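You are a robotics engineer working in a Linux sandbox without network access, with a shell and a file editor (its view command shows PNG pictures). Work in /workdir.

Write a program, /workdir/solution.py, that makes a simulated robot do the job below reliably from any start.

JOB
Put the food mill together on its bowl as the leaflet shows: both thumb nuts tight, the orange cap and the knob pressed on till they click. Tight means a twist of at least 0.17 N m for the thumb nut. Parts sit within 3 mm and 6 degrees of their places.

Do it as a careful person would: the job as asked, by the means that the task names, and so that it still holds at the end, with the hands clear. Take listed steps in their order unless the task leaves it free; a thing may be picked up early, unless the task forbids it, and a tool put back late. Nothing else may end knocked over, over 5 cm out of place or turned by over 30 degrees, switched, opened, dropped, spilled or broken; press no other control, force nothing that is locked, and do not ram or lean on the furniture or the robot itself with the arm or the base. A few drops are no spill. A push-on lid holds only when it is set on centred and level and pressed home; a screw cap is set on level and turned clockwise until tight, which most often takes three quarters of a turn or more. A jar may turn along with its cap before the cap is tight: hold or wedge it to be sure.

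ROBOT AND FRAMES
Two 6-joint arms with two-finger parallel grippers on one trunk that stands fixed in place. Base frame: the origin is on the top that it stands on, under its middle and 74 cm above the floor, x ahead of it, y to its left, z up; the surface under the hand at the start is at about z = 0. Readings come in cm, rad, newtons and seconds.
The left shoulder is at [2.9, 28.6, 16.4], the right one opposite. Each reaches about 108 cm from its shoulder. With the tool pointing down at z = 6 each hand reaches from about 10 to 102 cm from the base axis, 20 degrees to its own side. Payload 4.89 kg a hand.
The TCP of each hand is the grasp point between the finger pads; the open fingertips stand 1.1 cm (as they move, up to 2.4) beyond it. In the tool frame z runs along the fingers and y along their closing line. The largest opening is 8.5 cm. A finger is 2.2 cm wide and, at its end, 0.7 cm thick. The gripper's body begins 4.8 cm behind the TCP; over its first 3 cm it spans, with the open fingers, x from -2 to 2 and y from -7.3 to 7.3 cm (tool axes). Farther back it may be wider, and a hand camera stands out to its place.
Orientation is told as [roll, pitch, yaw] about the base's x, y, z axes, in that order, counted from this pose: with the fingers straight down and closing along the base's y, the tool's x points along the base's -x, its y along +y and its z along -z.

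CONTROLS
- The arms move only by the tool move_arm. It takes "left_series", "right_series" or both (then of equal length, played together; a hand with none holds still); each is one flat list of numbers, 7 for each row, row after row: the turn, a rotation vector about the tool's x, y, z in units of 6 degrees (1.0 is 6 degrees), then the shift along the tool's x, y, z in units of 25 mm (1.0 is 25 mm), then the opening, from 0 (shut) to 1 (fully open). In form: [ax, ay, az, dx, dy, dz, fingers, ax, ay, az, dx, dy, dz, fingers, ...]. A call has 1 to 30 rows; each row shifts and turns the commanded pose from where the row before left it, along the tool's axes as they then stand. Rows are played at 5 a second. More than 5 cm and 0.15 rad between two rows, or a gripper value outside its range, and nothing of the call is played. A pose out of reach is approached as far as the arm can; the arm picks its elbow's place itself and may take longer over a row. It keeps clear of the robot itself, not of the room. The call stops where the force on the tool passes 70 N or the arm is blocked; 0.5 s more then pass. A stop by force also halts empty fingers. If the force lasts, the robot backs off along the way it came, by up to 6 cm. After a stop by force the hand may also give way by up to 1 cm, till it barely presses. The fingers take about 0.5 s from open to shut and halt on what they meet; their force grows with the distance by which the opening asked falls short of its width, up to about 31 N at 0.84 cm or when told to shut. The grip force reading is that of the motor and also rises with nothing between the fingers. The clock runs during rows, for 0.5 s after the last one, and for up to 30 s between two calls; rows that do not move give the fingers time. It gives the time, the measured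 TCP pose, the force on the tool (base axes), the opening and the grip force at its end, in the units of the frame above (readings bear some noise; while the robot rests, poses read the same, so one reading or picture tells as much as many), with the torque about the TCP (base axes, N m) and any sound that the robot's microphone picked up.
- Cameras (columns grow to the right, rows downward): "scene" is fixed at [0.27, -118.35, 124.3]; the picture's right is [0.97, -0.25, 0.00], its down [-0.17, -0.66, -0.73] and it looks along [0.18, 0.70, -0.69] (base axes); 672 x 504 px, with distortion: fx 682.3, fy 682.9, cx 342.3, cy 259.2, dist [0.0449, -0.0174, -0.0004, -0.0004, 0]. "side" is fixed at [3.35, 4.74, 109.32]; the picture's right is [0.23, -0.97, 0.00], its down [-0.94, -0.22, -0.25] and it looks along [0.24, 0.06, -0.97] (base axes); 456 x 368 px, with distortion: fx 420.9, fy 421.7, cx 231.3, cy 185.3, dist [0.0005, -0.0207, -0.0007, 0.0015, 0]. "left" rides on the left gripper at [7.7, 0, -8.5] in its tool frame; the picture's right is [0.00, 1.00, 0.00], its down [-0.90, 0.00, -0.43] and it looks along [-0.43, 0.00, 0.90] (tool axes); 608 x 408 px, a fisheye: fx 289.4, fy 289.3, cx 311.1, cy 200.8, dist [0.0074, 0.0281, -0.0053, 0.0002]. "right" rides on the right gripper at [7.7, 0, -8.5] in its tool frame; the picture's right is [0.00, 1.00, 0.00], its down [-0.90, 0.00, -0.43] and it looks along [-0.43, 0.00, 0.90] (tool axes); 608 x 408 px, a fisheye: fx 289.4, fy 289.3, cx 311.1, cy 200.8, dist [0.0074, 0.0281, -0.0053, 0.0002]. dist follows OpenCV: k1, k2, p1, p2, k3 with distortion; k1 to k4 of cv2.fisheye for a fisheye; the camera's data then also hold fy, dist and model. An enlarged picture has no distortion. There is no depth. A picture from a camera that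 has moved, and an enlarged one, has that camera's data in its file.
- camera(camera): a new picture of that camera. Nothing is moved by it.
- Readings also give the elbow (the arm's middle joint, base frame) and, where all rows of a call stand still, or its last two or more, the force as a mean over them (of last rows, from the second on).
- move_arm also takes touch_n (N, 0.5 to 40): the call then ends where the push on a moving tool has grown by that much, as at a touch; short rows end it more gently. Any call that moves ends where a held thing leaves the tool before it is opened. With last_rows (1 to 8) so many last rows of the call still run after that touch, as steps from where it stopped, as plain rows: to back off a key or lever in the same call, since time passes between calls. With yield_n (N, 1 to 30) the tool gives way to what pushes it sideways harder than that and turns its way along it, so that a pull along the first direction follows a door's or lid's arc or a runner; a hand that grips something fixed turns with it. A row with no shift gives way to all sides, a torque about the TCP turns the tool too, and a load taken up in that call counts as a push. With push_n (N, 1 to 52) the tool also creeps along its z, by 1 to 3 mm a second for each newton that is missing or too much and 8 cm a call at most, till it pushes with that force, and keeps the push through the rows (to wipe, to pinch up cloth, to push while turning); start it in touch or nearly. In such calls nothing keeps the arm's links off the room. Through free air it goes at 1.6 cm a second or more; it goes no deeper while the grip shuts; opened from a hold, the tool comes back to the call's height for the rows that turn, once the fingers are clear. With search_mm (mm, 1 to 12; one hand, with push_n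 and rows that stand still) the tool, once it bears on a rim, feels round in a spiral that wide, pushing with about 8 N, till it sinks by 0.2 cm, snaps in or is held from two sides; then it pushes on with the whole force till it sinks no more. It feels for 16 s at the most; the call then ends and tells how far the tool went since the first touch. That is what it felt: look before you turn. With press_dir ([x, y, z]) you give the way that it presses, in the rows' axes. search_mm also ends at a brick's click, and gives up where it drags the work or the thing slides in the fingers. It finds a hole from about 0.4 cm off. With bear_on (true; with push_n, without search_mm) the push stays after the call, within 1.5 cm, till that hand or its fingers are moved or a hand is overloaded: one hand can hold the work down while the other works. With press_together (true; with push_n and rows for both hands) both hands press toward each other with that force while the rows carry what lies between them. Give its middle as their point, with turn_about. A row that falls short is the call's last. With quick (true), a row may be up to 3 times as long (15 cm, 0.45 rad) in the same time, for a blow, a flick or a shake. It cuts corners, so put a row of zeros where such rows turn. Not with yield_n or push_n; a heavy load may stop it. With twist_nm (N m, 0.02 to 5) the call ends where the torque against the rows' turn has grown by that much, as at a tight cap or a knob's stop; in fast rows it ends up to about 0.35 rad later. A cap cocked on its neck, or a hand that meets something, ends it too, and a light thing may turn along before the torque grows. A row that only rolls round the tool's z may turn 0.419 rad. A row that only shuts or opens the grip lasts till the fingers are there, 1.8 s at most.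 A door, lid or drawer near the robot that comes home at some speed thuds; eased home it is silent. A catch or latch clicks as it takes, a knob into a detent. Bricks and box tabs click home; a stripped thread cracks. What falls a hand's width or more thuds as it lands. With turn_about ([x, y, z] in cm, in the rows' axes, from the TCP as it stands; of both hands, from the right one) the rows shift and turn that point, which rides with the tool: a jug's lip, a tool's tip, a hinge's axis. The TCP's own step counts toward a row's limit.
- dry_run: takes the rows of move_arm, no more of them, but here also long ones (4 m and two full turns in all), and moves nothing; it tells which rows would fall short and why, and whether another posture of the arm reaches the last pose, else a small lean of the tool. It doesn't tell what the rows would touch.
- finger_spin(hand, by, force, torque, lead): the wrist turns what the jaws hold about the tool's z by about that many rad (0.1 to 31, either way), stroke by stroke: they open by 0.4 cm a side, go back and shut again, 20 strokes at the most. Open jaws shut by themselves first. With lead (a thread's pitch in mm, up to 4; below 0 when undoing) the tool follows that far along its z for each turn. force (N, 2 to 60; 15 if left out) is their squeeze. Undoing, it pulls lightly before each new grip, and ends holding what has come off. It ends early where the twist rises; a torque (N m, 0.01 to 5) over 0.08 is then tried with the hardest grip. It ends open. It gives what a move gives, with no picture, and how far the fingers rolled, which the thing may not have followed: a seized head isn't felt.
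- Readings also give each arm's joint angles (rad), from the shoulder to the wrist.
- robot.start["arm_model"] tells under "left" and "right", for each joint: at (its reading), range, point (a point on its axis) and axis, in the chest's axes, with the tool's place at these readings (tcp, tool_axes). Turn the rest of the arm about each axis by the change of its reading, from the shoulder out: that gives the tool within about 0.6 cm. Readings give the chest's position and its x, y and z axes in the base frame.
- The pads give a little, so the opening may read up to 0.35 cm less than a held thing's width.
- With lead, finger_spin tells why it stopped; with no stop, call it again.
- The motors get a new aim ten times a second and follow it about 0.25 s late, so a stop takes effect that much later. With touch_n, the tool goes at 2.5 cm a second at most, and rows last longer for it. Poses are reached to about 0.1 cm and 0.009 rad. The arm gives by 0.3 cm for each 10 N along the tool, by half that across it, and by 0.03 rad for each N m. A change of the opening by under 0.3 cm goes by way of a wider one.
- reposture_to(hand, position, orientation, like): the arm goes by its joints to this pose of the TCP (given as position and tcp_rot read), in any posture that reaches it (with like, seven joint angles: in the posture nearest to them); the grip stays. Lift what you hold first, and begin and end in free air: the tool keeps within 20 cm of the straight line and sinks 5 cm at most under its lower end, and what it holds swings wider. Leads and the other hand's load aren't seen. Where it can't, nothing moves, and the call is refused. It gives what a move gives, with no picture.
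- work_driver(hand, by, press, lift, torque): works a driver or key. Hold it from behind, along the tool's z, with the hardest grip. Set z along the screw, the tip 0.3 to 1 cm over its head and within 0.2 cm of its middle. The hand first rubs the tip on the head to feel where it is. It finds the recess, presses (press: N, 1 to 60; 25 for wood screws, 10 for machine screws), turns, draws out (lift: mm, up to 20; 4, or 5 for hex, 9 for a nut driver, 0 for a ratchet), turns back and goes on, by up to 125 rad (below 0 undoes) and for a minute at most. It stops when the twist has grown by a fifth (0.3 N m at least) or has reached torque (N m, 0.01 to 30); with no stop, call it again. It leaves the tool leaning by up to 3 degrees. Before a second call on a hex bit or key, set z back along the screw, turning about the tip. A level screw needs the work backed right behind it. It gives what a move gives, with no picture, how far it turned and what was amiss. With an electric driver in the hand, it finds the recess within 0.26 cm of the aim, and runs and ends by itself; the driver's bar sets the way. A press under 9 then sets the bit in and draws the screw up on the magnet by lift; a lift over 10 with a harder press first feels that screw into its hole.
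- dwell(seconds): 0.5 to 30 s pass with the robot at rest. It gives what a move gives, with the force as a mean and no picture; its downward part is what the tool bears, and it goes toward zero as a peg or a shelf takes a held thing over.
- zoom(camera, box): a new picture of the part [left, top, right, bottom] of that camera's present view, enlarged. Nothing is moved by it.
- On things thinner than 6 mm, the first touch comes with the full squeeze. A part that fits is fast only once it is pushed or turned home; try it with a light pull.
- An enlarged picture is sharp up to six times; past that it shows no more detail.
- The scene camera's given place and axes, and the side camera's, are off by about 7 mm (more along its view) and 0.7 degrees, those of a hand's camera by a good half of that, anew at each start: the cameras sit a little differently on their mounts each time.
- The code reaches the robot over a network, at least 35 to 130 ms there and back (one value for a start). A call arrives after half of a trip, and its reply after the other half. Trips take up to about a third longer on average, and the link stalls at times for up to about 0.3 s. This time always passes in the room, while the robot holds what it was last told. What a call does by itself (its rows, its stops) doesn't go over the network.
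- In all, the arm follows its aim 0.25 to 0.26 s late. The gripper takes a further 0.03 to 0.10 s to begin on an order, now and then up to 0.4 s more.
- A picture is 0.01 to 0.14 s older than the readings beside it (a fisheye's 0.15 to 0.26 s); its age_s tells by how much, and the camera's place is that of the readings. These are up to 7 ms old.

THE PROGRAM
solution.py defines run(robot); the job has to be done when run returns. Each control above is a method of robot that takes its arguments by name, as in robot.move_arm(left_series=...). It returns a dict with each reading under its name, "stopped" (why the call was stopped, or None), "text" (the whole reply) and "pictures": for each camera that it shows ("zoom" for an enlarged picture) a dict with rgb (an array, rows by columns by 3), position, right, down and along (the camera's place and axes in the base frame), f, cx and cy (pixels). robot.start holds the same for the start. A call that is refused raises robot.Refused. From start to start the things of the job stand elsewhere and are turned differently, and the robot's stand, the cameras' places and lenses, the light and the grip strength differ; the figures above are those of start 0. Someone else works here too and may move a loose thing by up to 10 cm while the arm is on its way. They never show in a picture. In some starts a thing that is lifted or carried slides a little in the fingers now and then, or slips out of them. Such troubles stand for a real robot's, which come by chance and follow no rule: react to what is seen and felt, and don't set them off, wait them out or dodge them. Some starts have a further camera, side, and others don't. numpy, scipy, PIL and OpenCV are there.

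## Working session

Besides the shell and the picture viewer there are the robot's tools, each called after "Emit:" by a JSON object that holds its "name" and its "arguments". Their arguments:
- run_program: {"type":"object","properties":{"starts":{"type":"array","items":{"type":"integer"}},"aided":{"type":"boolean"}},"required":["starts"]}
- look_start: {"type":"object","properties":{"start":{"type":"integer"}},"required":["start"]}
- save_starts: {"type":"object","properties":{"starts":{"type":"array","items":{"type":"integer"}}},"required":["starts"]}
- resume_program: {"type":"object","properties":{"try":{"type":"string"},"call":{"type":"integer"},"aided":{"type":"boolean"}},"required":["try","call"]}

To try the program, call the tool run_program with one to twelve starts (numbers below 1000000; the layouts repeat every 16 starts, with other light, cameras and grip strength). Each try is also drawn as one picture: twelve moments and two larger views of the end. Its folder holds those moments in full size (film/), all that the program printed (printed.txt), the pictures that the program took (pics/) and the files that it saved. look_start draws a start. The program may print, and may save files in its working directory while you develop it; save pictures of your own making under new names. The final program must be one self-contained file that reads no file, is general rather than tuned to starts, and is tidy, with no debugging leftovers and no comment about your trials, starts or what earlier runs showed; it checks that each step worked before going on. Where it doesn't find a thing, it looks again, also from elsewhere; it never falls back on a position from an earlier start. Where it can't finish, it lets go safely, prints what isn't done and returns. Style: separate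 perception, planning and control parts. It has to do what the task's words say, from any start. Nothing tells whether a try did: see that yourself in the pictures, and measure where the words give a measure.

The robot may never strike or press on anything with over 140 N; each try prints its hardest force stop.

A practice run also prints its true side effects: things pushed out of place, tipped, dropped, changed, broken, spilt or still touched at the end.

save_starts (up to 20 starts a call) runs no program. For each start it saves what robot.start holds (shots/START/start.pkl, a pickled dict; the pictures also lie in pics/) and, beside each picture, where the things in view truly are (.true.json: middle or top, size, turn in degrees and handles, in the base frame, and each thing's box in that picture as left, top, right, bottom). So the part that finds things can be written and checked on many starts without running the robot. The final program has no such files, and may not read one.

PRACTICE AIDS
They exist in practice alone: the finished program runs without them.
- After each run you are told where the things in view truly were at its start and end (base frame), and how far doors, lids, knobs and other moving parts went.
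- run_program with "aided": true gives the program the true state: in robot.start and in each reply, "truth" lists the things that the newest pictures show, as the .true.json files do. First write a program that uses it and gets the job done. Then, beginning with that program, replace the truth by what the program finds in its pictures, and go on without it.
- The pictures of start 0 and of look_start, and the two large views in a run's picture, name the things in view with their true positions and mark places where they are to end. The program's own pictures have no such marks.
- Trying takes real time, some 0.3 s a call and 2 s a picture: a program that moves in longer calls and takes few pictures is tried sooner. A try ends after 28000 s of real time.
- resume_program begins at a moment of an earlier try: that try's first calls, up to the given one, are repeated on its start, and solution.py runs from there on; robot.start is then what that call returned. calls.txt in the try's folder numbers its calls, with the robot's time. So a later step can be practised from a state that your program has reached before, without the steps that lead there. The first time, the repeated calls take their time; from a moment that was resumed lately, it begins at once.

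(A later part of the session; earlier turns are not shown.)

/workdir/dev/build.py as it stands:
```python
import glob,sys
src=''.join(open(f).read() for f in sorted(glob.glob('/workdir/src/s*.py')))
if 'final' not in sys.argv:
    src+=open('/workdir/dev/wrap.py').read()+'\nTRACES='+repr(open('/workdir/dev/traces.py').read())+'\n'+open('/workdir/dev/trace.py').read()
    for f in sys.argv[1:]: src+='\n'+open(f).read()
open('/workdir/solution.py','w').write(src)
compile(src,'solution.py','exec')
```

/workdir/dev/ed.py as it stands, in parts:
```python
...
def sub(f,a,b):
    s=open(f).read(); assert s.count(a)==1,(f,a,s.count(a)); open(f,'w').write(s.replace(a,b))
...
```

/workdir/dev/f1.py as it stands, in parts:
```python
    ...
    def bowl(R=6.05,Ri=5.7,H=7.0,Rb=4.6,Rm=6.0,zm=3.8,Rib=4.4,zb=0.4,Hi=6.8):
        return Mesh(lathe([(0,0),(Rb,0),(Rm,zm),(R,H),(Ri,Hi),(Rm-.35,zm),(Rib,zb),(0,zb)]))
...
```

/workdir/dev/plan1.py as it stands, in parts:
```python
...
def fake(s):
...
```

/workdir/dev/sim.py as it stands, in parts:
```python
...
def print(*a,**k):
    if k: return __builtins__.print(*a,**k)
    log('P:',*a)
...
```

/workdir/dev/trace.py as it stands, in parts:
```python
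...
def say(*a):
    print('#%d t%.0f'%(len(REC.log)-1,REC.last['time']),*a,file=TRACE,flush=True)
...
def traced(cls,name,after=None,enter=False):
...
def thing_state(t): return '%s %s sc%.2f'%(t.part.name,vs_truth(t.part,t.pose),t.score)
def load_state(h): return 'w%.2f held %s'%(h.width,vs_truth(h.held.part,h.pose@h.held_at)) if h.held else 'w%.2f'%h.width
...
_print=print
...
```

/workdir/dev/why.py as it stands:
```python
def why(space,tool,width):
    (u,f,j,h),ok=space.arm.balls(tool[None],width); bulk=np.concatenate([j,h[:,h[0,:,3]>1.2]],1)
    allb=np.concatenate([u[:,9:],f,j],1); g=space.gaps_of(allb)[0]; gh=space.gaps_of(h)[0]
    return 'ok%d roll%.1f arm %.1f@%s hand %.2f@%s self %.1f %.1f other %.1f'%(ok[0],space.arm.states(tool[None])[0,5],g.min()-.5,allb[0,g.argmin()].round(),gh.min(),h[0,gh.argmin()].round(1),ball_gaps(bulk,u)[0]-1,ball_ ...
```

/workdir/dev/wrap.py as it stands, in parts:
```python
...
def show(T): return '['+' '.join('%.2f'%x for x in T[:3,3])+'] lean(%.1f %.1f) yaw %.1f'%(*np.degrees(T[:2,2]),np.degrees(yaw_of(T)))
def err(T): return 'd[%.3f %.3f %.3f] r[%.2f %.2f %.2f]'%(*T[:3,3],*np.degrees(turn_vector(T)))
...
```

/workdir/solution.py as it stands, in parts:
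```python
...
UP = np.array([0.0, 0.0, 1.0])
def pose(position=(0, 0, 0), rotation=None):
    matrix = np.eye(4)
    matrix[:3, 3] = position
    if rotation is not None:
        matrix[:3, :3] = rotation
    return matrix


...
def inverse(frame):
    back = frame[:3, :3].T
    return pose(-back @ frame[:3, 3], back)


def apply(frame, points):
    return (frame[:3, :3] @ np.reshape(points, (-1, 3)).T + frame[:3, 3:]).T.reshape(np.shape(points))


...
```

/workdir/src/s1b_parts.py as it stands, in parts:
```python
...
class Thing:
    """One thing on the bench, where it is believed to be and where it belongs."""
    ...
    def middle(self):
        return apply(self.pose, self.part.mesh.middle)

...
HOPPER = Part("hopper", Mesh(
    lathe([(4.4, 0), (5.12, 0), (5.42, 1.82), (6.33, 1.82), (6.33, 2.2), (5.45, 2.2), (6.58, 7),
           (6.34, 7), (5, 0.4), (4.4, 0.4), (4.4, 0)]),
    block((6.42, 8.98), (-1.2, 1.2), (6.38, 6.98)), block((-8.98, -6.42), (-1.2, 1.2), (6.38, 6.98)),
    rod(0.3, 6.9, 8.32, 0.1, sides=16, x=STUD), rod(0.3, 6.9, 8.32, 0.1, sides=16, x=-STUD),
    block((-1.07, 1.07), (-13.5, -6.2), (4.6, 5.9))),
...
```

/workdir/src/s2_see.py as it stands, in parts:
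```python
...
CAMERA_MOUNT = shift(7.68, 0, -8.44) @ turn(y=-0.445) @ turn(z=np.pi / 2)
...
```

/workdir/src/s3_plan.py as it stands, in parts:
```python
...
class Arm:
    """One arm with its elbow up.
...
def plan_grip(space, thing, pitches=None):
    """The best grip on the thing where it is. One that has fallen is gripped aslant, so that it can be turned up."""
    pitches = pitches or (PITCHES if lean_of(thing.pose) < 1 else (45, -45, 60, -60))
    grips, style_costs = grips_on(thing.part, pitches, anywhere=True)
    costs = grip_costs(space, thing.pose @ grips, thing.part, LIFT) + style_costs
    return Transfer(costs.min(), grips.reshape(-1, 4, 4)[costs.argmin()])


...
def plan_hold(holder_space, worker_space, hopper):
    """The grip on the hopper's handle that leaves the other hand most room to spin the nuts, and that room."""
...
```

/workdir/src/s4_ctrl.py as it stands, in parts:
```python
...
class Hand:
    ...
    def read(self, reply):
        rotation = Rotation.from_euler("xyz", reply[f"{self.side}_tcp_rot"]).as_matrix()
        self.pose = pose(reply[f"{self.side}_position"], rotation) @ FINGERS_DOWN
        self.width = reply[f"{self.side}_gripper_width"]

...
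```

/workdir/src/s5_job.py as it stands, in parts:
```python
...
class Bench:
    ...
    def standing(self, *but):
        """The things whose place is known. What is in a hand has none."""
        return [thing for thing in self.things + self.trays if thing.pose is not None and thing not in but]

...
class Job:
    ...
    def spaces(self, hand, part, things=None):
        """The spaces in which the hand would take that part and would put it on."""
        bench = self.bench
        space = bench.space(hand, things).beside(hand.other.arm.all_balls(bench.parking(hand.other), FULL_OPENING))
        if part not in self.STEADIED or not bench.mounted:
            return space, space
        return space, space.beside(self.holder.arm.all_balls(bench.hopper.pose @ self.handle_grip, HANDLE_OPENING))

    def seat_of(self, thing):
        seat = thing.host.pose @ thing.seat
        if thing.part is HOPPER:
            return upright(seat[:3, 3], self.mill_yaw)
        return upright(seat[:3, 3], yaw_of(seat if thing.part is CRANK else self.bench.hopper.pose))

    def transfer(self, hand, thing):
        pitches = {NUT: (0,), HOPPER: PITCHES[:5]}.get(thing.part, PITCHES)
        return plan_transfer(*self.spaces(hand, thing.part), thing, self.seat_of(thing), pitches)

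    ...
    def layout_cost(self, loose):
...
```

```bash
cd /workdir; sed -n 331,700p src/s5_job.py; cat dev/wrap.py dev/trace.py dev/sum.sh dev/t.sh dev/par.sh
```

```text
    def free_hands(self):
        """Sets down what is held, lets go of the handle and parks both hands."""
        bench = self.bench
        for hand in bench.hands:
            if hand is not self.holding:
                self.handling.back_off(hand)
        self.let_go_of_handle()
        for hand in bench.hands:
            if hand.held:
                self.make_way(hand)
                self.handling.set_down(hand)
        self.make_way(bench.left)
        bench.park(bench.left)

    def make_way(self, hand):
        """Parks the other hand. If this one is in its way, this one goes first."""
        try:
            self.bench.park(hand.other)
        except Trouble:
            self.bench.park(hand)
            self.bench.park(hand.other)

    # Choices

    def spaces(self, hand, part, things=None):
        """The spaces in which the hand would take that part and would put it on."""
        bench = self.bench
        space = bench.space(hand, things).beside(hand.other.arm.all_balls(bench.parking(hand.other), FULL_OPENING))
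        if part not in self.STEADIED or not bench.mounted:
            return space, space
        return space, space.beside(self.holder.arm.all_balls(bench.hopper.pose @ self.handle_grip, HANDLE_OPENING))

    def seat_of(self, thing):
        seat = thing.host.pose @ thing.seat
        if thing.part is HOPPER:
            return upright(seat[:3, 3], self.mill_yaw)
        return upright(seat[:3, 3], yaw_of(seat if thing.part is CRANK else self.bench.hopper.pose))

    def transfer(self, hand, thing):
        pitches = {NUT: (0,), HOPPER: PITCHES[:5]}.get(thing.part, PITCHES)
        return plan_transfer(*self.spaces(hand, thing.part), thing, self.seat_of(thing), pitches)

    def workers(self, thing):
        return [self.holder.other] if thing.part in self.STEADIED else self.bench.hands

    def choose_layout(self):
        """Chooses which way the mill is to face and which hand is to hold its handle."""
        bench = self.bench
        loose = [thing for thing in bench.things[2:] if thing.pose is not None]
        to_left = sum(thing.middle[1] - bench.bowl.middle[1] for thing in loose if thing.part in self.STEADIED) < 0
        best = np.inf, None
        for rank, holder in enumerate(bench.hands if to_left else bench.hands[::-1]):
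            for swing in np.radians([0, 20, -20, 45, -45, 70, -70, 95, -95]):
                cost = 150 * rank + 25 * abs(swing)
                if cost + 20 < best[0]:
                    self.holder, self.mill_yaw = holder, swing + np.pi * (holder is bench.left)
                    cost += self.layout_cost(loose)
                    best = min(best, (cost, (holder, self.mill_yaw, self.handle_grip)), key=lambda entry: entry[0])
        if best[1] is None:
            raise Trouble("there is no room for the mill on the bowl")
        self.holder, self.mill_yaw, self.handle_grip = best[1]

    def layout_cost(self, loose):
        bench = self.bench
        placed = Thing(HOPPER, pose=self.seat_of(bench.hopper))
        cloud = np.pad(apply(placed.pose, HOPPER.mesh.cloud[::10]), ((0, 0), (0, 1)))
        if bench.space(self.holder, bench.standing(bench.hopper, bench.bowl)).gaps_of(cloud).min() < 0.5:
            return np.inf
        spaces = {hand: self.spaces(hand, HOPPER, [*bench.standing(bench.hopper), placed])[0] for hand in bench.hands}
        self.handle_grip, room = plan_hold(spaces[self.holder], spaces[self.holder.other], placed.pose)
        cost = 100 * (0.6 - room) + min(300, *(self.transfer(hand, bench.hopper).cost for hand in bench.hands))
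        for thing in loose:
            if np.isfinite(cost) and np.linalg.norm((thing.middle - placed.middle)[:2]) < 25:
                cost += min(400, *(plan_grip(spaces[hand], thing).cost for hand in bench.hands))
        return cost

    # Steps

    def put_on(self, thing):
        """Does for one part whatever is still to be done, and checks it."""
        bench, part = self.bench, thing.part
        if thing.pose is None and bench.mounted:
            thing.pose = self.seat_of(thing)  # not being on the bench, it may have fallen into its place
        if thing.pose is None or thing.host.pose is None:
            raise Trouble("it was not found")
        if part is HOPPER and not thing.sits():
            self.choose_layout()
        if thing.sits(part.travel if part in (NUT, CAP, KNOB) else 0.3):
            hand = self.return_to(thing)
        else:
            hand = self.bring(thing)
        if part is NUT:
            self.screw_tight(hand, thing)
        self.let_go_of_handle()
        self.make_way(hand)
        if part in (CAP, KNOB):
            self.click(hand, thing)
        self.check(hand, thing)

    def bring(self, thing):
        """Takes the thing to its seat. The fingers stay round a nut, and let go of anything else."""
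        hand, transfer = self.take(thing)
        if thing.part in self.STEADIED:
            self.hold_handle()
        self.insert(hand, self.line_up(hand, transfer.goal))
        if thing.part is NUT:
            thing.pose, hand.held = hand.pose @ hand.held_at, None
        else:
            self.handling.release(hand)
        return hand

    def return_to(self, thing):
        """Comes back to a thing that is on its post. The fingers go round a nut."""
        bench, hand = self.bench, self.holder.other
        self.make_way(hand)
        if thing.part in (NUT, CAP, KNOB):
            views = bench.inspect(hand, thing)
            if not thing.sits(thing.part.travel):
                raise Trouble("it has come off its post")
        if thing.part is NUT:
            self.hold_handle()
            transfer = plan_grip(bench.space(hand), thing, pitches=(0,))
            if not np.isfinite(transfer.cost):
                raise Trouble("it cannot be gripped")
            self.handling.reach(hand, thing, transfer.grip, views)
        return hand

    def take(self, thing):
        """Picks the thing up so that it can go on the mill, first moving it to a better place if need be."""
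        bench = self.bench

        def suits(frame):
            moved = replace(thing, pose=frame)
            return any(np.isfinite(self.transfer(worker, moved).cost) for worker in self.workers(thing))

        for _ in range(4):
            costs = {hand: self.transfer(hand, thing).cost for hand in self.workers(thing)}
            if not np.isfinite(min(costs.values())):
                costs = {hand: plan_grip(self.spaces(hand, HOPPER)[0], thing).cost for hand in bench.hands}
            hand = min(costs, key=costs.get)
            self.make_way(hand)
            views = bench.locate(hand, thing)
            transfer = self.transfer(hand, thing) if hand in self.workers(thing) else Transfer(np.inf)
            if np.isfinite(transfer.cost):
                self.handling.pick(hand, thing, transfer.grip, views)
                return hand, transfer
            transfer = plan_grip(bench.space(hand), thing)
            if not np.isfinite(transfer.cost):
                break
            self.handling.pick(hand, thing, transfer.grip, views)
            self.handling.set_down(hand, suits)
        raise Trouble("it cannot be gripped")

    def hold_handle(self):
        """Steadies the mill by its handle, which also tells exactly which way it faces."""
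        hand, bench = self.holder, self.bench
        near = bench.hopper.pose @ self.handle_grip @ shift(z=-HANDLE_STAND_OFF)
        if bench.space(hand).gaps(np.array([near, near @ shift(z=HANDLE_STAND_OFF)]), HANDLE_OPENING).min() < 0.3:
            bench.park(hand.other)
        bench.go(hand, near, HANDLE_OPENING)
        if not bench.glance(hand, apply(bench.hopper.pose, (0, -6, 6))):
            raise Trouble("the mill is not where it was")
        self.holding = hand
        tool = bench.hopper.pose @ self.handle_grip
        if hand.line(tool @ shift(z=-1), touch_n=5) or hand.line(tool, touch_n=5):
            raise Trouble("the fingers met something on the way to the handle")
        hand.set_opening(0)
        if abs(hand.width - HANDLE_WIDTH) > 0.45:
            raise Trouble("the fingers did not close on the handle")
        bench.move_mill(upright(bench.hopper.pose[:3, 3], yaw_of(hand.pose @ inverse(self.handle_grip))))

    def let_go_of_handle(self):
        if self.holding:
            self.holding, hand = None, self.holding
            hand.set_opening(HANDLE_OPENING)
            hand.line(hand.pose @ shift(z=-HANDLE_STAND_OFF))

    def line_up(self, hand, goal):
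        """Brings the held thing over its seat. Returns its goal as seen from there."""
        bench, thing = self.bench, hand.held
        guide, above = thing.guide, shift(z=thing.part.travel + 1.4)
        spin = turn(z=yaw_of(goal) - yaw_of(self.seat_of(thing)))
        bench.go(hand, above @ self.seat_of(thing) @ spin @ inverse(hand.held_at))
        self.handling.watch_load(hand)
        middle = guide.middle if guide is bench.bowl else apply(bench.hopper.pose, (0, 0, 6))
        if not bench.glance(hand, middle, may_turn=not self.holding) and not self.holding:
            bench.locate(hand, bench.hopper if bench.mounted else bench.bowl)
            bench.go(hand, above @ self.seat_of(thing) @ spin @ inverse(hand.held_at))
            self.handling.watch_load(hand)
        if guide not in (bench.bowl, bench.hopper):
            view = hand.look(apply(guide.pose, thing.post), 3.0, pause=0)
            spread = [0.15, 0.15, 1e-3, 1e-3, 1e-3, 1e-3]
            frame, shares = fit_pose(guide.part, guide.pose, [view], spread, 0.25, bench.standing(guide))
            if shares[0] > bench.GOOD_SHARE:
                guide.pose = frame
        goal = self.seat_of(thing) @ spin
        goal[:2, 3] = apply(guide.pose, thing.post)[:2]
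        if bench.space(hand).gaps(goal @ inverse(hand.held_at), hand.width)[0] < -0.1:
            raise Trouble("it has slid too far in the fingers")
        return goal

    def insert(self, hand, goal):
        """Lowers the held thing to its seat. Where it catches, it is lifted and tried a little to the side."""
        thing = hand.held
        stages = [(goal, 0.0, self.PROBES)]
        if thing.part is BRIDGE:
            on_studs = pose(self.seat_of(thing)[:3, 3], goal[:3, :3])
            stages = [(goal, 1.6, self.PROBES), (on_studs, 0.0, self.STUD_PROBES)]
        height = thing.part.travel + 0.4
        for aim, until, probes in stages:
            for x, y, yaw in probes:
                hand.creep_to(shift(x, y, height) @ aim @ turn(z=yaw) @ inverse(hand.held_at), hand.held_at[:3, 3])
                touched = hand.feel_down(height - until + (0 if until else 0.5))
                height = (hand.pose @ hand.held_at)[2, 3] - goal[2, 3]
                if self.thread_takes(hand) if thing.part is NUT else not touched or height < 0.45:
                    break
                height += 0.35
            else:
                raise Trouble("it does not go down to its seat")

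    @staticmethod
    def thread_takes(hand):
        """Gives the held nut a first turn, and tries it with a light pull."""
        start = hand.pose
        room = Arm.ROLL_LIMIT - hand.arm.states(start[None])[0, 5]
        hand.press(3, [start @ turn(z=angle) for angle in np.linspace(0, min(2.0, room), 11)[1:]])
        if hand.line(shift(z=0.4) @ hand.pose, stride=0.1, touch_n=3):
            return True
        hand.line(shift(z=0.5) @ start)
        return False

    def screw_tight(self, hand, nut):
        """Spins the nut down until the wrist feels enough twist, and then gives it a little more."""
        if not any(hand.spin(31, self.SNUG) for _ in range(4)):
            raise Trouble("it does not get tight")
        hand.spin(1.0, self.TIGHT)
        nut.pose = self.seat_of(nut)
        hand.line(hand.pose @ shift(z=-stand_off(NUT)))

    @property
    def clicks(self):
        """How many parts have snapped on and not popped off again."""
        return self.bench.sounds.count("snap") - self.bench.sounds.count("pop")

    def click(self, hand, thing):
        """Makes the cap or the knob click. A push on the knob can lever the cap off, which is then pressed again."""
        cap, knob = self.bench.things[-2:]
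        wanted = 1 if thing is cap else 2
        for pressed in [cap, cap] if thing is cap else [knob, cap, knob, cap]:
            if self.clicks < wanted and (pressed is thing or "pop" in self.bench.sounds):
                self.press_on(hand, pressed)
        if self.clicks < wanted:
            raise Trouble("it does not click")

    def press_on(self, hand, thing):
        """Presses the cap or the knob with the shut fingertips, harder and harder, until something is heard."""
        bench = self.bench
        top = apply(thing.pose, (0, 0, thing.part.mesh.high[2]))
        tools = np.array([upright(top, yaw) @ turn(y=pitch) @ FINGERS_DOWN @ shift(z=-fingertip(0))
                          for pitch in np.radians([0, 15, -15, 30, -30]) for yaw in np.radians(range(0, 360, 15))])
        gaps = bench.space(hand, bench.standing(thing)).gaps(tools, 0)
        outward = thing.host.pose[:3, 0] * [1, 1, 0]
        costs = np.abs(hand.arm.states(tools)[:, 5]) + 20 * np.maximum(1 - gaps, 0) + 40 * (1 + tools[:, 2, 2])
        tool = tools[np.argmin(costs)]
        heard = len(bench.sounds)
        bench.go(hand, shift(z=1.5) @ tool, opening=0.0)
        hand.creep_to(shift(z=0.5) @ tool)
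        hand.feel_down(1.2, touch=2, stride=0.1)
        steps = [(force, 0.0) for force in (4, 8, 12, 16)] if thing.part is CAP else [(2.5, 0.08)] * 6 + [(4, 0.0)]
        for force, slide in steps:
            if bench.sounds[heard:]:
                break
            hand.press(force, [shift(*slide * outward) @ hand.pose] * 4)
        hand.line(shift(z=2.5) @ hand.pose, stride=0.6)

    def check(self, hand, *things):
        """Makes sure from two sides that the things sit in their places."""
        self.bench.inspect(hand, *things)
        for thing in things:
            thing.seated = thing.sits()
        for thing in things:
            if not thing.seated:
                raise Trouble(f"the {thing.part.name} does not sit in its place")
            if thing.part is HOPPER:
                thing.pose = upright((thing.host.pose @ thing.seat)[:3, 3], yaw_of(thing.pose))

    def check_all(self):
        """Looks once more at what holds the mill together, after mending what an earlier look found amiss."""
        hand = self.holder.other
        fasteners = [thing for thing in self.bench.things if thing.part in (NUT, CAP, KNOB)]
        for thing in fasteners:
            if not thing.seated:
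                self.put_on(thing)
        self.make_way(hand)
        self.click(hand, fasteners[-1])
        self.check(hand, *fasteners)


def run(robot):
    job = Job(robot)
    try:
        job.run()
    except Trouble as trouble:
        print(f"Stopped: {trouble}.")
    for _ in range(3):
        try:
            job.free_hands()
            break
        except Trouble as trouble:
            print(f"While letting go: {trouble}.")
    undone = [thing.part.name for thing in job.bench.things[1:] if not thing.seated]
    print(f"Not done: {', '.join(undone)}." if undone else "The mill is assembled.")


# ---- development wrapper ----
import pickle, time, traceback, resource
np.set_printoptions(precision=3, suppress=True, linewidth=170)
def show(T): return '['+' '.join('%.2f'%x for x in T[:3,3])+'] lean(%.1f %.1f) yaw %.1f'%(*np.degrees(T[:2,2]),np.degrees(yaw_of(T)))
def err(T): return 'd[%.3f %.3f %.3f] r[%.2f %.2f %.2f]'%(*T[:3,3],*np.degrees(turn_vector(T)))
def pack(r):
    r=dict(r)
    if r.get('pictures'):
        r['pictures']={k:dict(p,rgb=None) for k,p in r['pictures'].items()}
    return r
class Recorder:
    def __init__(s,robot):
        s._r=robot; s.start=robot.start; s.Refused=robot.Refused; s.log=[('start',{},pack(robot.start))]; s.last=robot.start; s.truth={}; s.note(robot.start); s.pics=0
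    def note(s,r):
        for n in {t['name'] for t in r.get('truth',[]) or []}: s.truth[n]=[t for t in r['truth'] if t['name']==n]
    def __getattr__(s,name):
        def call(**k):
            r=getattr(s._r,name)(**k); s.log.append((name,k,pack(r))); s.note(r)
            if 'time' in r: s.last=r
            if r.get('pictures'): s.pics+=1
            if r.get('heard'): say('HEARD',r['heard'])
            if r.get('stopped') and not any(w in r['stopped'] for w in ('as much as was asked','twist')): say('STOPPED',name,r['stopped'])
            return r
        return call
_run=run
def run(robot):
    global REC
    REC=rec=Recorder(robot); t=time.process_time(); w=time.time()
    try: _run(rec)
    except Exception: print(traceback.format_exc()[-900:])
    finally:
        pickle.dump(rec.log,open('log.pkl','wb')); print('calls',len(rec.log),'pics',rec.pics,'cpu %.0f'%(time.process_time()-t),'wall %.0f'%(time.time()-w),'MB',resource.getrusage(0).ru_maxrss//1024)

# ---- tracing ----
NAMES={'puree bowl':BOWL,'mill hopper':HOPPER,'sieve disc':SIEVE,'mill paddle':PADDLE,'spacer sleeve':SLEEVE,'bridge bar':BRIDGE,'thumb nut':NUT,'mill crank':CRANK,'shaft cap':CAP,'crank knob':KNOB,'hopper tray':LARGE_TRAY,'crank tray':SMALL_TRAY}
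TRACE=open('trace.txt','w')
def say(*a):
    print('#%d t%.0f'%(len(REC.log)-1,REC.last['time']),*a,file=TRACE,flush=True)
def vs_truth(part,frame):
    if frame is None: return 'None'
    ts=[t for n,p in NAMES.items() if p is part for t in REC.truth.get(n,[])]
    m=apply(frame,part.mesh.middle)
    if not ts: return show(frame)
    t=min(ts,key=lambda t:np.linalg.norm(np.array(t['centre'])-m))
    return show(frame)+' err[%.2f %.2f %.2f] dyaw %.1f tilt %.1f'%(*(m-t['centre']),np.degrees(wrap(yaw_of(frame)-np.radians(t['yaw']),part.period or 1e-9)),t['tilt'])
def brief(x):
    if isinstance(x,Hand): return x.side
    if isinstance(x,Thing): return x.part.name
    if isinstance(x,Part): return x.name
    if isinstance(x,np.ndarray) and x.shape==(4,4): return show(x)
    if isinstance(x,(float,np.floating)): return '%.2f'%x
    if isinstance(x,(bool,np.bool_,int,str,type(None))): return str(x)[:60]
    if isinstance(x,tuple): return '('+' '.join(map(brief,x))+')'
    return '.'
def traced(cls,name,after=None,enter=False):
    raw=cls.__dict__.get(name)
    if raw is None: return
    static=isinstance(raw,staticmethod); f=raw.__func__ if static else raw
    def g(*a,**k):
        head=name+'('+','.join(brief(x) for x in (a if static else a[1:]))+')'
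        if enter: say('>',head)
        try: r=f(*a,**k)
        except Trouble as e:
            say('!',head,e); raise
        say(head,'->',brief(r),after(*a,**k) if after else '')
        return r
    setattr(cls,name,staticmethod(g) if static else g)
def thing_state(t): return '%s %s sc%.2f'%(t.part.name,vs_truth(t.part,t.pose),t.score)
def load_state(h): return 'w%.2f held %s'%(h.width,vs_truth(h.held.part,h.pose@h.held_at)) if h.held else 'w%.2f'%h.width
exec(TRACES)
_print=print
def print(*a,**k):
    _print(*a,**k)
    if 'file' not in k: say('PRINT',*a)
# usage: sum.sh <run prefix>; troubles and retries of each start
for d in $(ls -d /workdir/runs/${1}* | sort -V); do echo "== $(basename $d) $(tail -1 $d/printed.txt) feel_downs $(grep -c feel_down $d/trace.txt) stock $(grep -c '> take_stock' $d/trace.txt) setdowns $(grep -c '> set_down' $d/trace.txt) $(grep -o 'choose_layout() -> None.*' $d/trace.txt | cut -c25- | tr '\n' ' ')"; grep -E 'PRINT|pop' $d/trace.txt | grep -v 'PRINT calls' | cut -c1-${W:-160} | head -${N:-8}; done
# usage: t.sh run start from to [width]
awk -v a=$3 -v b=$4 '/^#/{n=substr($1,2)+0; if(n>=a&&n<=b)print}' /workdir/runs/$(printf %03d $1)_start$2/trace.txt | grep -v "sight(\|[0-9] > \|free_hands\|PRINT" | sed -E 's/ t[0-9]+ / /; s/lean\(/l(/g; s/ -> None//; s/(pick|insert)\(.*yaw [-0-9.]+(,\.)?\)/\1/; s/line_up\(.*\) -> /line_up /; s/ (dyaw|tilt|sc) ?/ \1/g; s/feel_down/fd/' | cut -c1-${5:-150}
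cd /workdir; s=$1; shift; (python3 $s $@ 32 33 34 35 36 37 38 39 > /tmp/a.txt 2>&1 &  python3 $s $@ 40 41 42 43 44 45 46 47 > /tmp/b.txt 2>&1; wait); cat /tmp/a.txt /tmp/b.txt
```

```bash
cd /workdir; cat dev/sim.py; cat dev/plan1.py; cat dev/ctx.py; cat dev/ed.py
```

```text
"""Kinematic stand-in for the robot with perfect perception, to test the planner and the logic."""
exec(open('/workdir/dev/plan1.py').read().split('if __name__')[0]); exec(open('/workdir/dev/why.py').read())
import traceback
class W: pass
def near(part,frame):
    m=apply(frame,part.mesh.middle); c=[t for t in W.true if t.part is part]
    t=min(c,key=lambda t:np.linalg.norm(t.middle-m)); return t,np.linalg.norm(t.middle-m)
def like(t,guess):
    """true pose, with the symmetry nearest to the guess"""
    p=t.part.period or 0.02; ks=[t.pose@turn(z=k) for k in np.arange(0,6.28,p)]
    return min(ks,key=lambda f:np.abs(f-guess).sum())
def noisy(f,part,s=0.04): return shift(*W.rng.normal(size=3)*s)@f
def fit_pose(part,guess,views,spread,reach=.4,others=(),basis=None):
    t,d=near(part,guess)
    return (noisy(like(t,guess),part),np.full(len(views),.8)) if d<1.3 else (guess,np.full(len(views),.1))
def fit_mount(bowl,views): return CAMERA_MOUNT,W.true[0].pose.copy(),.8
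class Search:
    def __init__(s,views,room,known=(),floor=0): s.known=list(known); s.floor=floor
    def candidates(s,part,n): return [(.8,noisy(t.pose,part)) for t in W.true if t.part is part and np.linalg.norm(t.middle-n)<3]
    def agreement(s,*a): return .9
    def find(s,things,near_=None):
        used=[near(k.part,k.pose)[0] for k in s.known]
        for th in things:
            c=[t for t in W.true if t.part is th.part and t not in used and t.raised==(s.floor>0)]
            th.pose=noisy(c[0].pose,th.part,.12) if c else None; used+=c[:1]
Room.measure=lambda s,v:s.__dict__.update(back=W.room.back,left=W.room.left,leaflet=W.room.leaflet)
Optics.balance=lambda s,v:None
class V: pass
def look(h,point,radius,pause=.5,at_load=False):
    v=V(); v.tool=h.pose; v.eye=(h.pose@CAMERA_MOUNT)[:3,3]; v.optics=h.optics; W.pics+=1; W.calls+=1+bool(pause); return v
Hand.look=look
def log(*a): W.out.append(' '.join(map(str,a)))
def print(*a,**k):
    if k: return __builtins__.print(*a,**k)
    log('P:',*a)
def tspace(h,skip=()):
    return Space(h.arm,W.room,[t for t in W.true if t not in skip and t not in W.held.values()],np.concatenate(h.other.balls))
def drop_spot(t,centre,reach,rest):
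    others=np.concatenate([apply(o.pose,o.part.mesh.cloud) for o in W.true if o is not t]); 
    solid=np.concatenate([(lambda c:c[c[:,2]>.55] if o.part in TRAYS else c[c[:,2]<5 if t.part.mesh.high[2]<4 else c[:,2]<99])(apply(o.pose,o.part.mesh.cloud)) for o in W.true if o is not t])
    tree=cKDTree(solid[:,:2])
    for k in range(3000):
        p=centre[:2]+W.rng.uniform(-1,1,2)*(reach+k/200); f=upright([*p,0],W.rng.uniform(0,6.28))@rest; c=apply(f,t.part.mesh.cloud[::5])
        if tree.query(c[:,:2])[0].min()>1.0 and c[:,0].max()<W.room.back-22 and c[:,0].min()>10 and c[:,1].min()>-45 and c[:,1].max()<W.room.left-5:
            for o in W.true[-2:]:
                if (np.abs(apply(inverse(o.pose),f[:3,3])[:2])<o.part.mesh.high[:2]).all(): f=shift(z=.4)@f
            return f
    return t.pose
def floor_of(h,t):
    """height of the held thing's origin at which it touches"""
    job=W.job; b=job.bench; th=h.held or W.nut
    host=near(th.host.part,th.host.pose)[0] if th.host.pose is not None else None
    if host is not None:
        seat=host.pose@th.seat
        if np.linalg.norm(seat[:2,3]-t.pose[:2,3])<.6: return seat[2,3]+(.55 if t.part is NUT else 0)
    return t.pose[2,3]-apply(t.pose,t.part.mesh.cloud)[:,2].min()
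def play(h,tools,**o):
    W.calls+=-(-len(tools)//30); W.rows+=len(tools); b=W.job.bench
    for a,c in zip([h.pose,*tools],tools):
        s=inverse(a)@c
        assert np.linalg.norm(s[:3,3])<5 and np.linalg.norm(turn_vector(s))<(.419 if np.linalg.norm(turn_vector(s)[:2])<.01 else .15),'row too long'
    t=W.held.get(h); caller=traceback.extract_stack(limit=4); names=[f.name for f in caller]
    if abs(h.opening-h.width)>.01:
        if h.opening>h.width or not t and h not in W.grips:
            W.held.pop(h,None); W.grips.pop(h,None); t=None; h.width=max(h.opening,0); 
            if h.opening<.1:
                for x in W.true[:-2]:
                    q=apply(inverse(h.pose)@x.pose,x.part.mesh.cloud); m=(abs(q[:,0])<1.1)&(abs(q[:,1])<W.last.get(h,4)/2)&(q[:,2]<fingertip(x.part.width))&(q[:,2]>-3)
                    if m.sum()>1:
                        h.width=max(np.ptp(q[m,1]),.3)
                        if 'hold_handle' in names: W.grips[h]=x
                        else:
                            x.pose=h.pose@shift(y=-(q[m,1].max()+q[m,1].min())/2)@inverse(h.pose)@x.pose
                            t=W.held[h]=x; W.at[h]=inverse(h.pose)@x.pose; W.slip[h]=W.rng.random()<W.pslip
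                        break
            W.last[h]=h.width
    stopped=None; poses=[]
    if 'push_n' in o:
        if not t: b.sounds.append('snap')
        h.pose=tools[-1]; 
        if t: t.pose=h.pose@W.at[h]; W.threaded=True
        return None
    if 'thread_takes' in names: return 'touch'
    if 'feel_down' in names and not t: return 'touch'
    for tool in tools:
        if t:
            t.pose=tool@W.at[h]
            if 'feel_down' in names and t.pose[2,3]<(z:=floor_of(h,t)):
                tool=shift(z=z-t.pose[2,3])@tool; t.pose=tool@W.at[h]; stopped='touch'
        poses.append(tool)
        if stopped: break
    if len(tools)>3 or 'line' in names:
        sp=tspace(h); g=sp.gaps(np.array(poses),h.width,apply(W.at[h],t.part.mesh.landmarks) if t and 'follow' in names else None)
        if g.min()<(0 if 'follow' in names else -.2): log('HIT %.1f'%g.min(),names[:3],h.side,why(sp,poses[g.argmin()],h.width))
    h.pose=shift(*W.rng.normal(size=3)*.03)@poses[-1] if np.abs(poses[-1]-h.pose).max()>1e-6 and not stopped else poses[-1]
    if t: t.pose=h.pose@W.at[h]
    if t and W.slip[h] and W.rng.random()<.5 and ('pick' in names or 'follow' in names) and 'set_opening' not in names:
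        rests=[np.eye(4),*t.part.other_rests]; k=W.rng.integers(len(rests)); log('slip',t.part.name,k)
        t.pose=drop_spot(t,t.middle,5,rests[k]); del W.held[h]; h.width=0; h.check_grip({})
    return stopped
Hand.play=play
def spin(h,by,torque):
    t=W.held.pop(h,None) or near(NUT,h.pose)[0]; t.pose[2,3]=12.8; h.width=h.opening=3.55; W.calls+=1
    g=tspace(h,[t]).gaps(h.arm.tools(np.array([[*h.pose[:3,3],0,0,r] for r in np.linspace(-2.9,2.9,13)])),3.6)
    if g.min()<-.3: log('spin gap %.1f'%g.min())
    return True
Hand.spin=spin
_reach=Handling.reach
def reach(s,h,th,g,v):
    if W.rng.random()<W.pmove and not s.bench.on_mill(th):
        t=near(th.part,th.pose)[0]
        if lean_of(t.pose)<.2: t.pose=drop_spot(t,t.middle,7,np.eye(4)); log('moved',t.part.name)
    return _reach(s,h,th,g,v)
Handling.reach=reach
_route=plan_route
def plan_route(*a):
    t=time.time()
    try: return _route(*a)
    except Trouble as e:
        log('route:',e,[f.name for f in traceback.extract_stack(limit=5)][:3],why(a[0],a[1],a[3]),'->',why(a[0],a[2],a[3])); raise
    finally:
        if time.time()-t>4: log('slow route %.0f'%(time.time()-t))
def simulate(s,seed,pslip,pmove):
    global RANDOM
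    RANDOM=np.random.default_rng(0)
    src=fake(s); W.true=src.bench.things+src.bench.trays; W.room=src.bench.room; W.room.right=-60
    W.rng=np.random.default_rng(seed*100+s); W.out=[]; W.held={}; W.grips={}; W.at={}; W.slip={}; W.last={}; W.pics=W.calls=W.rows=0; W.pslip,W.pmove=pslip,pmove
    if pmove and W.rng.random()<.3: W.true[0].pose=drop_spot(W.true[0],W.true[0].middle,7,np.eye(4)); log('bowl',W.true[0].middle.round())
    rb=src.bench.left.robot; job=W.job=Job(rb); t0=time.time(); _J=globals()['Job']
    globals()['Job']=lambda r:job
    try: run(rb)
    except Exception: log(traceback.format_exc()[-700:])
    globals()['Job']=_J
    __builtins__.print('== %d/%d calls %d pics %d rows %d cpu %.0f %s %.0f'%(s%16,seed,W.calls,W.pics,W.rows,time.time()-t0,job.holder and job.holder.side,np.degrees(job.mill_yaw or 0)),*[l[:260] for l in W.out if 'assembled' not in l][:14],W.out[-1][:80] if len(W.out)>14 else '',sep='\n  ',flush=True)
if __name__=='__main__':
    seed,ps,pm=int(sys.argv[1]),float(sys.argv[2]),float(sys.argv[3])
    for s in sys.argv[4:]: simulate(int(s),seed,ps,pm)
exec(open('/workdir/dev/lib.py').read())
def fake(s):
    rb=Replay(loadlog([d for d in SURVEYS if int(d[-2:])%16==s%16][0])); job=Job(rb); b=job.bench; tr=truths(s)
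    if s%16==9:
        lg=pickle.load(open('/workdir/runs/029_start25/log.pkl','rb')); T={}
        for n,k,r in lg[:50]:
            for name in {t['name'] for t in r.get('truth') or []}:
                new=[t for t in r['truth'] if t['name']==name]
                if len(new)>=len(T.get(name,[])): T[name]=new
        tr=[(NAMES[n],tpose(t)) for n,ts in T.items() if n in NAMES for t in ts]
    for t in b.things+b.trays:
        ps=[p for q,p in tr if q is t.part]; t.pose=ps[-1 if t is b.things[7] else 0] if ps else None
    tray=b.trays[1].pose; b.room.back,b.room.left=tray[0,3]+36,tray[1,3]+90; b.room.clutter=0
    t=[t for t in shots.truth(s%16) if 'leaflet' in t['name']][0]; b.room.leaflet=upright([*t['centre'][:2],0],np.radians(t['yaw']+90))@shift(x=-9.65)
    b.room.right=min(t.middle[1]-t.part.mesh.radius for t in b.standing())-9
    for h in b.hands: h.pose=b.parking(h)
    return job
if __name__=="__main__":
  for s in map(int,sys.argv[1:]):
    job=fake(s); b=job.bench; t0=time.time(); job.choose_layout(); out=[]
    head='%d t%.0f %s yaw %.0f grip %d'%(s%16,time.time()-t0,job.holder.side,np.degrees(job.mill_yaw),np.argmin([abs(g-job.handle_grip).sum() for g in HANDLE_GRIPS]))
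    for t in b.things[1:]:
        c,h,tr=min(((lambda x:(x.cost,h,x))(job.transfer(h,t)) for h in job.workers(t)),key=lambda e:e[0])
        o='%s %s%.0f'%(t.part.name.split()[-1][:4],h.side[0],c)
        if not np.isfinite(c): o+='(stage %s)'%['%.0f'%plan_grip(job.spaces(h,HOPPER)[0],t).cost for h in b.hands]
        out.append(o); t.pose=job.seat_of(t); t.seated=True
    print(head,' '.join(out),'t%.0f'%(time.time()-t0),flush=True)
exec(open('/workdir/dev/lib.py').read()); exec(open('/workdir/dev/why.py').read())
import re as _re, os
class Ctx:
    """State of a logged run, from its trace and truth."""
    def __init__(s,run,start):
        s.d=glob.glob('/workdir/runs/%03d_start%d'%(run,start))[0]; s.log=loadlog(s.d); s.trace=open(s.d+'/trace.txt').read(); s.start=start
        s.rb=Replay(s.log); s.job=Job(s.rb); s.b=b=s.job.bench
        for side,v in _re.findall(r'calibrate\((\w+),\.\) -> None (d\[.*?\] r\[.*?\])',s.trace):
            x=list(map(float,_re.findall(r'-?\d+\.\d+',v))); getattr(b,side).optics.mount=CAMERA_MOUNT@shift(*x[:3])@turn(*np.radians(x[3:]))
        s.zooms=[i for i,(n,k,r) in enumerate(s.log) if n=='zoom']
        ov=[s.view(i) for i in s.zooms[:10]]
        for h in b.hands: h.optics.balance([v for v in ov if v.optics is h.optics])
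        b.room.measure(ov); b.room.clutter=0; b.room.right=-46
    def at(s,i):
        r=next(r for n,k,r in s.log[i::-1] if 'time' in r)
        for h in s.b.hands: h.read(r); h.opening=h.width
        return r
    def view(s,i):
        s.at(i); n,k,r=s.log[i]; s.rb.reply=r; return getattr(s.b,k['camera']).look((30,0,0),5,pause=0)
    def views(s,a,b): return [s.view(i) for i in s.zooms if a<=i<=b]
    def truth(s,i):
        tr={}
        for n,k,r in s.log[:i+1]:
            for name in {t['name'] for t in r.get('truth') or []}: 
                new=[t for t in r['truth'] if t['name']==name]
                if name=='thumb nut' and len(new)==1 and len(tr.get(name,[]))==2:
                    old=tr[name]; new.append(max(old,key=lambda t:np.linalg.norm(np.subtract(t['centre'],new[0]['centre']))))
                tr[name]=new
        return tr
    def place(s,i):
        tr=s.truth(i); s.at(i)
        for t in s.b.things+s.b.trays:
            ps=[tpose(x) for n,xs in tr.items() if NAMES.get(n) is t.part for x in xs]
            t.pose=ps[-1 if t is s.b.things[7] else 0] if ps else None
        s.b.hopper.seated=s.b.hopper.pose[2,3]>4
    def lines(s,pat): return [(int(l.split()[0][1:]),l) for l in s.trace.splitlines() if l.startswith('#') and _re.search(pat,l)]
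def save(ims,name,cols=4,size=400):
    ims=[cv2.resize(np.ascontiguousarray(im),(size,size),interpolation=cv2.INTER_AREA) for im in ims]; ims+=[ims[0]*0]*(-len(ims)%cols)
    cv2.imwrite('/workdir/v/'+name+'.png',np.vstack([np.hstack(ims[i:i+cols]) for i in range(0,len(ims),cols)]))
G='src/s1_geom.py'; T='src/s1b_parts.py'; S='src/s2_see.py'; P='src/s3_plan.py'; C='src/s4_ctrl.py'; J='src/s5_job.py'
def sub(f,a,b):
    s=open(f).read(); assert s.count(a)==1,(f,a,s.count(a)); open(f,'w').write(s.replace(a,b))
def cut(f,a,b,new):
    s=open(f).read(); assert s.count(a)==1,(f,a,s.count(a)); i=s.index(a); j=s.index(b,i+1) if b else len(s); open(f,'w').write(s[:i]+new+s[j:])
```

```bash
cd /workdir; cat > dev/q.py <<'EOF'
exec(open('/workdir/dev/plan1.py').read().split('if __name__')[0])
for s in map(int,sys.argv[1:]):
    job=fake(s); b=job.bench
    loose=[t for t in b.things[2:] if t.pose is not None]
    to_left = sum(thing.middle[1] - b.bowl.middle[1] for thing in loose if thing.part in job.STEADIED) < 0
    print('==',s%16,'bowl',b.bowl.middle[:2].round(),'pref','left' if to_left else 'right')
    for holder in b.hands:
        out=[]
        for sw in [0,20,-20,45,-45,70,-70,95,-95]:
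            job.holder,job.mill_yaw=holder,np.radians(sw)+np.pi*(holder is b.left)
            c=job.layout_cost(loose)
            if np.isfinite(c):
                tool=job.seat_of(b.hopper)@job.handle_grip
                cx=apply(tool,(0,0,-24.2))[0]
                out.append('%d:%.0f(x%.0f)'%(sw,c,cx))
        sp=job.spaces(holder.other,HOPPER)[0]
        print('  ',holder.side,' '.join(out),'| grips',['%.0f'%plan_grip(sp,t).cost for t in loose if t.part in job.STEADIED],flush=True)
EOF
export OMP_NUM_THREADS=1; time (python3 dev/q.py 34 40 33 > /tmp/a.txt 2>&1 & python3 dev/q.py 44 45 35 > /tmp/b.txt 2>&1; wait); cat /tmp/a.txt /tmp/b.txt
```

```text
== 2 bowl [30. 15.] pref left
   left 0:223(x31) -20:210(x39) 95:41(x-2) | grips ['3', '0', '8', '14']
   right 0:42(x30) 20:42(x40) -20:43(x21) -45:88(x10) | grips ['2', '0', '8', '15']
== 8 bowl [29. 14.] pref left
   left 0:239(x29) -20:222(x37) 95:95(x-4) | grips ['3', '0', '51', '7']
   right 0:64(x29) 20:66(x39) -20:66(x19) -45:250(x12) | grips ['2', '10', '59', '5']
== 1 bowl [23.  7.] pref left
   left -20:16(x33) -45:85(x46) 70:13(x-5) | grips ['5', '8', '0', '2']
   right 0:25(x23) 20:19(x33) -20:205(x15) 45:17(x46) -45:202(x6) | grips ['2', 'inf', '0', '2']
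== 12 bowl [38. 17.] pref left
   left 0:426(x38) 20:431(x29) -20:338(x49) 95:72(x9) | grips ['3', '10', '0', '14']
   right 0:67(x38) 20:70(x49) -20:88(x28) -45:58(x17) | grips ['2', '1', '3', '56']
== 13 bowl [19.  8.] pref left
   left -20:189(x28) -45:177(x36) 70:22(x-12) | grips ['4', '1', '0', '48']
   right 0:312(x19) 20:281(x29) -20:218(x11) 45:209(x36) | grips ['2', '52', '0', '50']
== 3 bowl [28.  8.] pref left
   left 0:190(x28) -20:11(x37) 70:175(x5) | grips ['4', '0', '1', '15']
   right 0:19(x27) 20:20(x37) -20:199(x19) -45:18(x7) | grips ['2', '13', '0', '21']
real	1m30.049s
user	2m41.701s
sys	0m11.647s
```

```bash
cd /workdir; cat > dev/q.py <<'EOF'
exec(open('/workdir/dev/plan1.py').read().split('if __name__')[0])
for s in map(int,sys.argv[1:]):
    job=fake(s); b=bench=job.bench
    loose=[t for t in b.things[2:] if t.pose is not None]
    print('==',s%16,[(t.part.name[:6],*t.middle[:2].round()) for t in b.things])
    for holder in b.hands:
        for sw in [0,20,-20,45,-45,70]:
            job.holder,job.mill_yaw=holder,np.radians(sw)+np.pi*(holder is b.left)
            self=job
            placed = Thing(HOPPER, pose=self.seat_of(bench.hopper))
            spaces = {hand: self.spaces(hand, HOPPER, [*bench.standing(bench.hopper), placed])[0] for hand in bench.hands}
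            self.handle_grip, room = plan_hold(spaces[self.holder], spaces[self.holder.other], placed.pose)
            print(holder.side,sw,'room %.2f'%room,'hop',['%.0f'%self.transfer(hand, bench.hopper).cost for hand in bench.hands],
              [(t.part.name[:6],round(min(400,*(plan_grip(spaces[hand], t).cost for hand in bench.hands)))) for t in loose if np.linalg.norm((t.middle - placed.middle)[:2]) < 25],flush=True)
EOF
export OMP_NUM_THREADS=1; time (python3 dev/q.py 45 > /tmp/a.txt 2>&1 & python3 dev/q.py 34 > /tmp/b.txt 2>&1; wait); cat /tmp/a.txt /tmp/b.txt | sed 's/np.float64//g'
```

```text
== 13 [('bowl', (19.0), (8.0)), ('hopper', (29.0), (42.0)), ('sieve ', (29.0), (25.0)), ('paddle', (38.0), (-11.0)), ('sleeve', (21.0), (-3.0)), ('bridge', (30.0), (-18.0)), ('thumb ', (17.0), (-20.0)), ('thumb ', (36.0), (4.0)), ('crank', (51.0), (-19.0)), ('orange', (25.0), (-28.0)), ('knob', (17.0), (-8.0))]
left 0 room -inf hop ['9', '38'] [('sieve ', 0), ('sleeve', 8), ('thumb ', 0), ('knob', 0)]
left 20 room -inf hop ['10', '39'] [('sieve ', 0), ('sleeve', 8), ('thumb ', 0), ('knob', 0)]
left -20 room -1.11 hop ['9', '40'] [('sieve ', 0), ('sleeve', 8), ('thumb ', 0), ('knob', 0)]
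left 45 room -inf hop ['11', '40'] [('sieve ', 0), ('sleeve', 8), ('thumb ', 0), ('knob', 0)]
left -45 room -0.96 hop ['12', '54'] [('sieve ', 1), ('sleeve', 8), ('thumb ', 0), ('knob', 0)]
left 70 room 0.60 hop ['12', '41'] [('sieve ', 0), ('sleeve', 9), ('thumb ', 0), ('knob', 0)]
right 0 room -2.09 hop ['14', 'inf'] [('sieve ', 0), ('paddle', 0), ('sleeve', 17), ('thumb ', 0), ('knob', 11)]
right 20 room -1.90 hop ['12', 'inf'] [('sieve ', 0), ('paddle', 0), ('sleeve', 16), ('bridge', 2), ('thumb ', 0), ('knob', 1)]
right -20 room -1.27 hop ['15', 'inf'] [('sieve ', 0), ('sleeve', 8), ('thumb ', 0), ('knob', 8)]
right 45 room -1.28 hop ['11', 'inf'] [('sieve ', 0), ('paddle', 0), ('sleeve', 9), ('thumb ', 1), ('knob', 0)]
right -45 room -inf hop ['14', '49'] [('sieve ', 0), ('sleeve', 8), ('thumb ', 0), ('knob', 0)]
right 70 room -inf hop ['9', 'inf'] [('sieve ', 0), ('paddle', 0), ('sleeve', 9), ('thumb ', 18), ('knob', 0)]
== 2 [('bowl', (30.0), (15.0)), ('hopper', (43.0), (52.0)), ('sieve ', (36.0), (32.0)), ('paddle', (44.0), (1.0)), ('sleeve', (42.0), (-9.0)), ('bridge', (35.0), (-13.0)), ('thumb ', (23.0), (-4.0)), ('thumb ', (46.0), (15.0)), ('crank', (15.0), (-0.0)), ('orange', (26.0), (-21.0)), ('knob', (50.0), (-19.0))]
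left 0 room -1.25 hop ['14', '47'] [('sieve ', 0), ('paddle', 0), ('thumb ', 0), ('thumb ', 9), ('crank', 14)]
left 20 room -inf hop ['15', '48'] [('sieve ', 0), ('paddle', 0), ('thumb ', 0), ('thumb ', 10), ('crank', 14)]
left -20 room -1.08 hop ['13', '46'] [('sieve ', 5), ('paddle', 0), ('thumb ', 0), ('thumb ', 9), ('crank', 14)]
left 45 room -inf hop ['15', 'inf'] [('sieve ', 0), ('paddle', 0), ('thumb ', 0), ('thumb ', 10), ('crank', 14)]
left -45 room -inf hop ['12', '48'] [('sieve ', 0), ('paddle', 0), ('thumb ', 0), ('thumb ', 12), ('crank', 14)]
left 70 room -inf hop ['16', 'inf'] [('sieve ', 0), ('paddle', 0), ('thumb ', 0), ('thumb ', 9), ('crank', 14)]
right 0 room 0.60 hop ['16', 'inf'] [('sieve ', 0), ('paddle', 0), ('sleeve', 0), ('bridge', 2), ('thumb ', 1), ('thumb ', 9), ('crank', 14)]
right 20 room 0.60 hop ['15', 'inf'] [('sieve ', 0), ('paddle', 0), ('sleeve', 0), ('bridge', 2), ('thumb ', 0), ('thumb ', 10), ('crank', 14)]
right -20 room 0.60 hop ['16', 'inf'] [('sieve ', 0), ('paddle', 0), ('sleeve', 0), ('thumb ', 2), ('thumb ', 9), ('crank', 14)]
right 45 room -inf hop ['14', 'inf'] [('sieve ', 0), ('paddle', 0), ('sleeve', 0), ('thumb ', 0), ('thumb ', 10), ('crank', 14)]
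right -45 room 0.55 hop ['17', 'inf'] [('sieve ', 0), ('paddle', 0), ('thumb ', 0), ('thumb ', 9), ('crank', 56)]
right 70 room -inf hop ['13', 'inf'] [('sieve ', 0), ('paddle', 0), ('sleeve', 0), ('thumb ', 0), ('thumb ', 15), ('crank', 14)]
real	0m44.296s
user	1m15.152s
sys	0m6.478s
```

```bash
cd /workdir; cat > dev/q.py <<'EOF'
exec(open('dev/ed.py').read())
sub(J,"cost = 150 * rank + 25 * abs(swing)","cost = 35 * rank + 25 * abs(swing)")
sub(J,"""        cost = 100 * (0.6 - room) + min(300, *(self.transfer(hand, bench.hopper).cost for hand in bench.hands))
""","""        cramped = max(8 - apply(placed.pose @ self.handle_grip, -Arm.TOOL * UP)[0], 0)
        cost = 100 * (0.6 - room) + 3 * cramped
        cost += min(300, *(self.transfer(hand, bench.hopper).cost for hand in bench.hands))
""")
EOF
python3 dev/q.py
cat > dev/traces.py <<'EOF'
def F(h): return 'F%s'%np.round(REC.last[h.side+'_wrist_force'],1)
traced(Bench,'calibrate',lambda b,h,v:err(inverse(CAMERA_MOUNT)@h.optics.mount)+' '+thing_state(b.bowl))
traced(Bench,'take_stock',lambda b,*a:'room %.1f %.1f %.1f\n    '%(b.room.back,b.room.left,b.room.right)+'\n    '.join(thing_state(t) for t in b.things+b.trays),True)
traced(Bench,'locate',lambda b,h,t:thing_state(t))
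traced(Bench,'glance',lambda b,h,p,**k:thing_state(b.hopper if b.mounted else b.bowl))
traced(Bench,'inspect',lambda b,h,*ts:' | '.join(thing_state(t) for t in {b.hopper,*ts}))
traced(Handling,'pick',lambda s,h,t,*a:load_state(h),True)
traced(Handling,'watch_load',lambda h:load_state(h))
traced(Handling,'set_down',None,True)
traced(Job,'choose_layout',lambda j:'%s %.0f'%(j.holder.side,np.degrees(j.mill_yaw)))
traced(Job,'put_on',None,True)
traced(Job,'hold_handle',lambda j:'w%.2f %s %s'%(j.holder.width,F(j.holder),thing_state(j.bench.hopper)))
traced(Job,'line_up',lambda j,h,g:load_state(h))
traced(Job,'insert',lambda j,h,g:load_state(h))
traced(Job,'thread_takes')
traced(Job,'press_on',None,True)
traced(Job,'return_to')
traced(Job,'free_hands',None,True)
traced(Job,'check',lambda j,h,*ts:' | '.join(err(inverse(t.host.pose@t.seat)@t.pose) for t in ts))
traced(Hand,'feel_down',lambda h,*a,**k:'z%.2f %s '%(h.pose[2,3],F(h))+(show(h.pose@h.held_at) if h.held else '')+' '+' '.join(h.sounds))
traced(Hand,'press',lambda h,*a,**k:'z%.2f %s '%(h.pose[2,3],F(h))+' '.join(h.sounds))
traced(Hand,'spin',lambda h,*a,**k:'z%.2f %s'%(h.pose[2,3],REC.last.get('fingers rolled')))
EOF
python3 - <<'EOF'
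s=open('/workdir/dev/trace.py').read()
s=s.replace("""    _print(*a,**k)
    if 'file' not in k: say('PRINT',*a)""","""    if 'file' in k or str(a[0]).startswith(('calls','Not done','The mill','Traceback')) or 'Error' in str(a[0]): _print(*a,**k)
    if 'file' not in k: say('PRINT',*a)""")
open('/workdir/dev/trace.py','w').write(s)
EOF
python3 dev/build.py; export OMP_NUM_THREADS=1; time bash dev/par.sh dev/sim.py 1 0.15 0.15
```

```text
Still running in the background as job /tmp/bash_jobs.1000/8ce553420608 (pid 3582).
```

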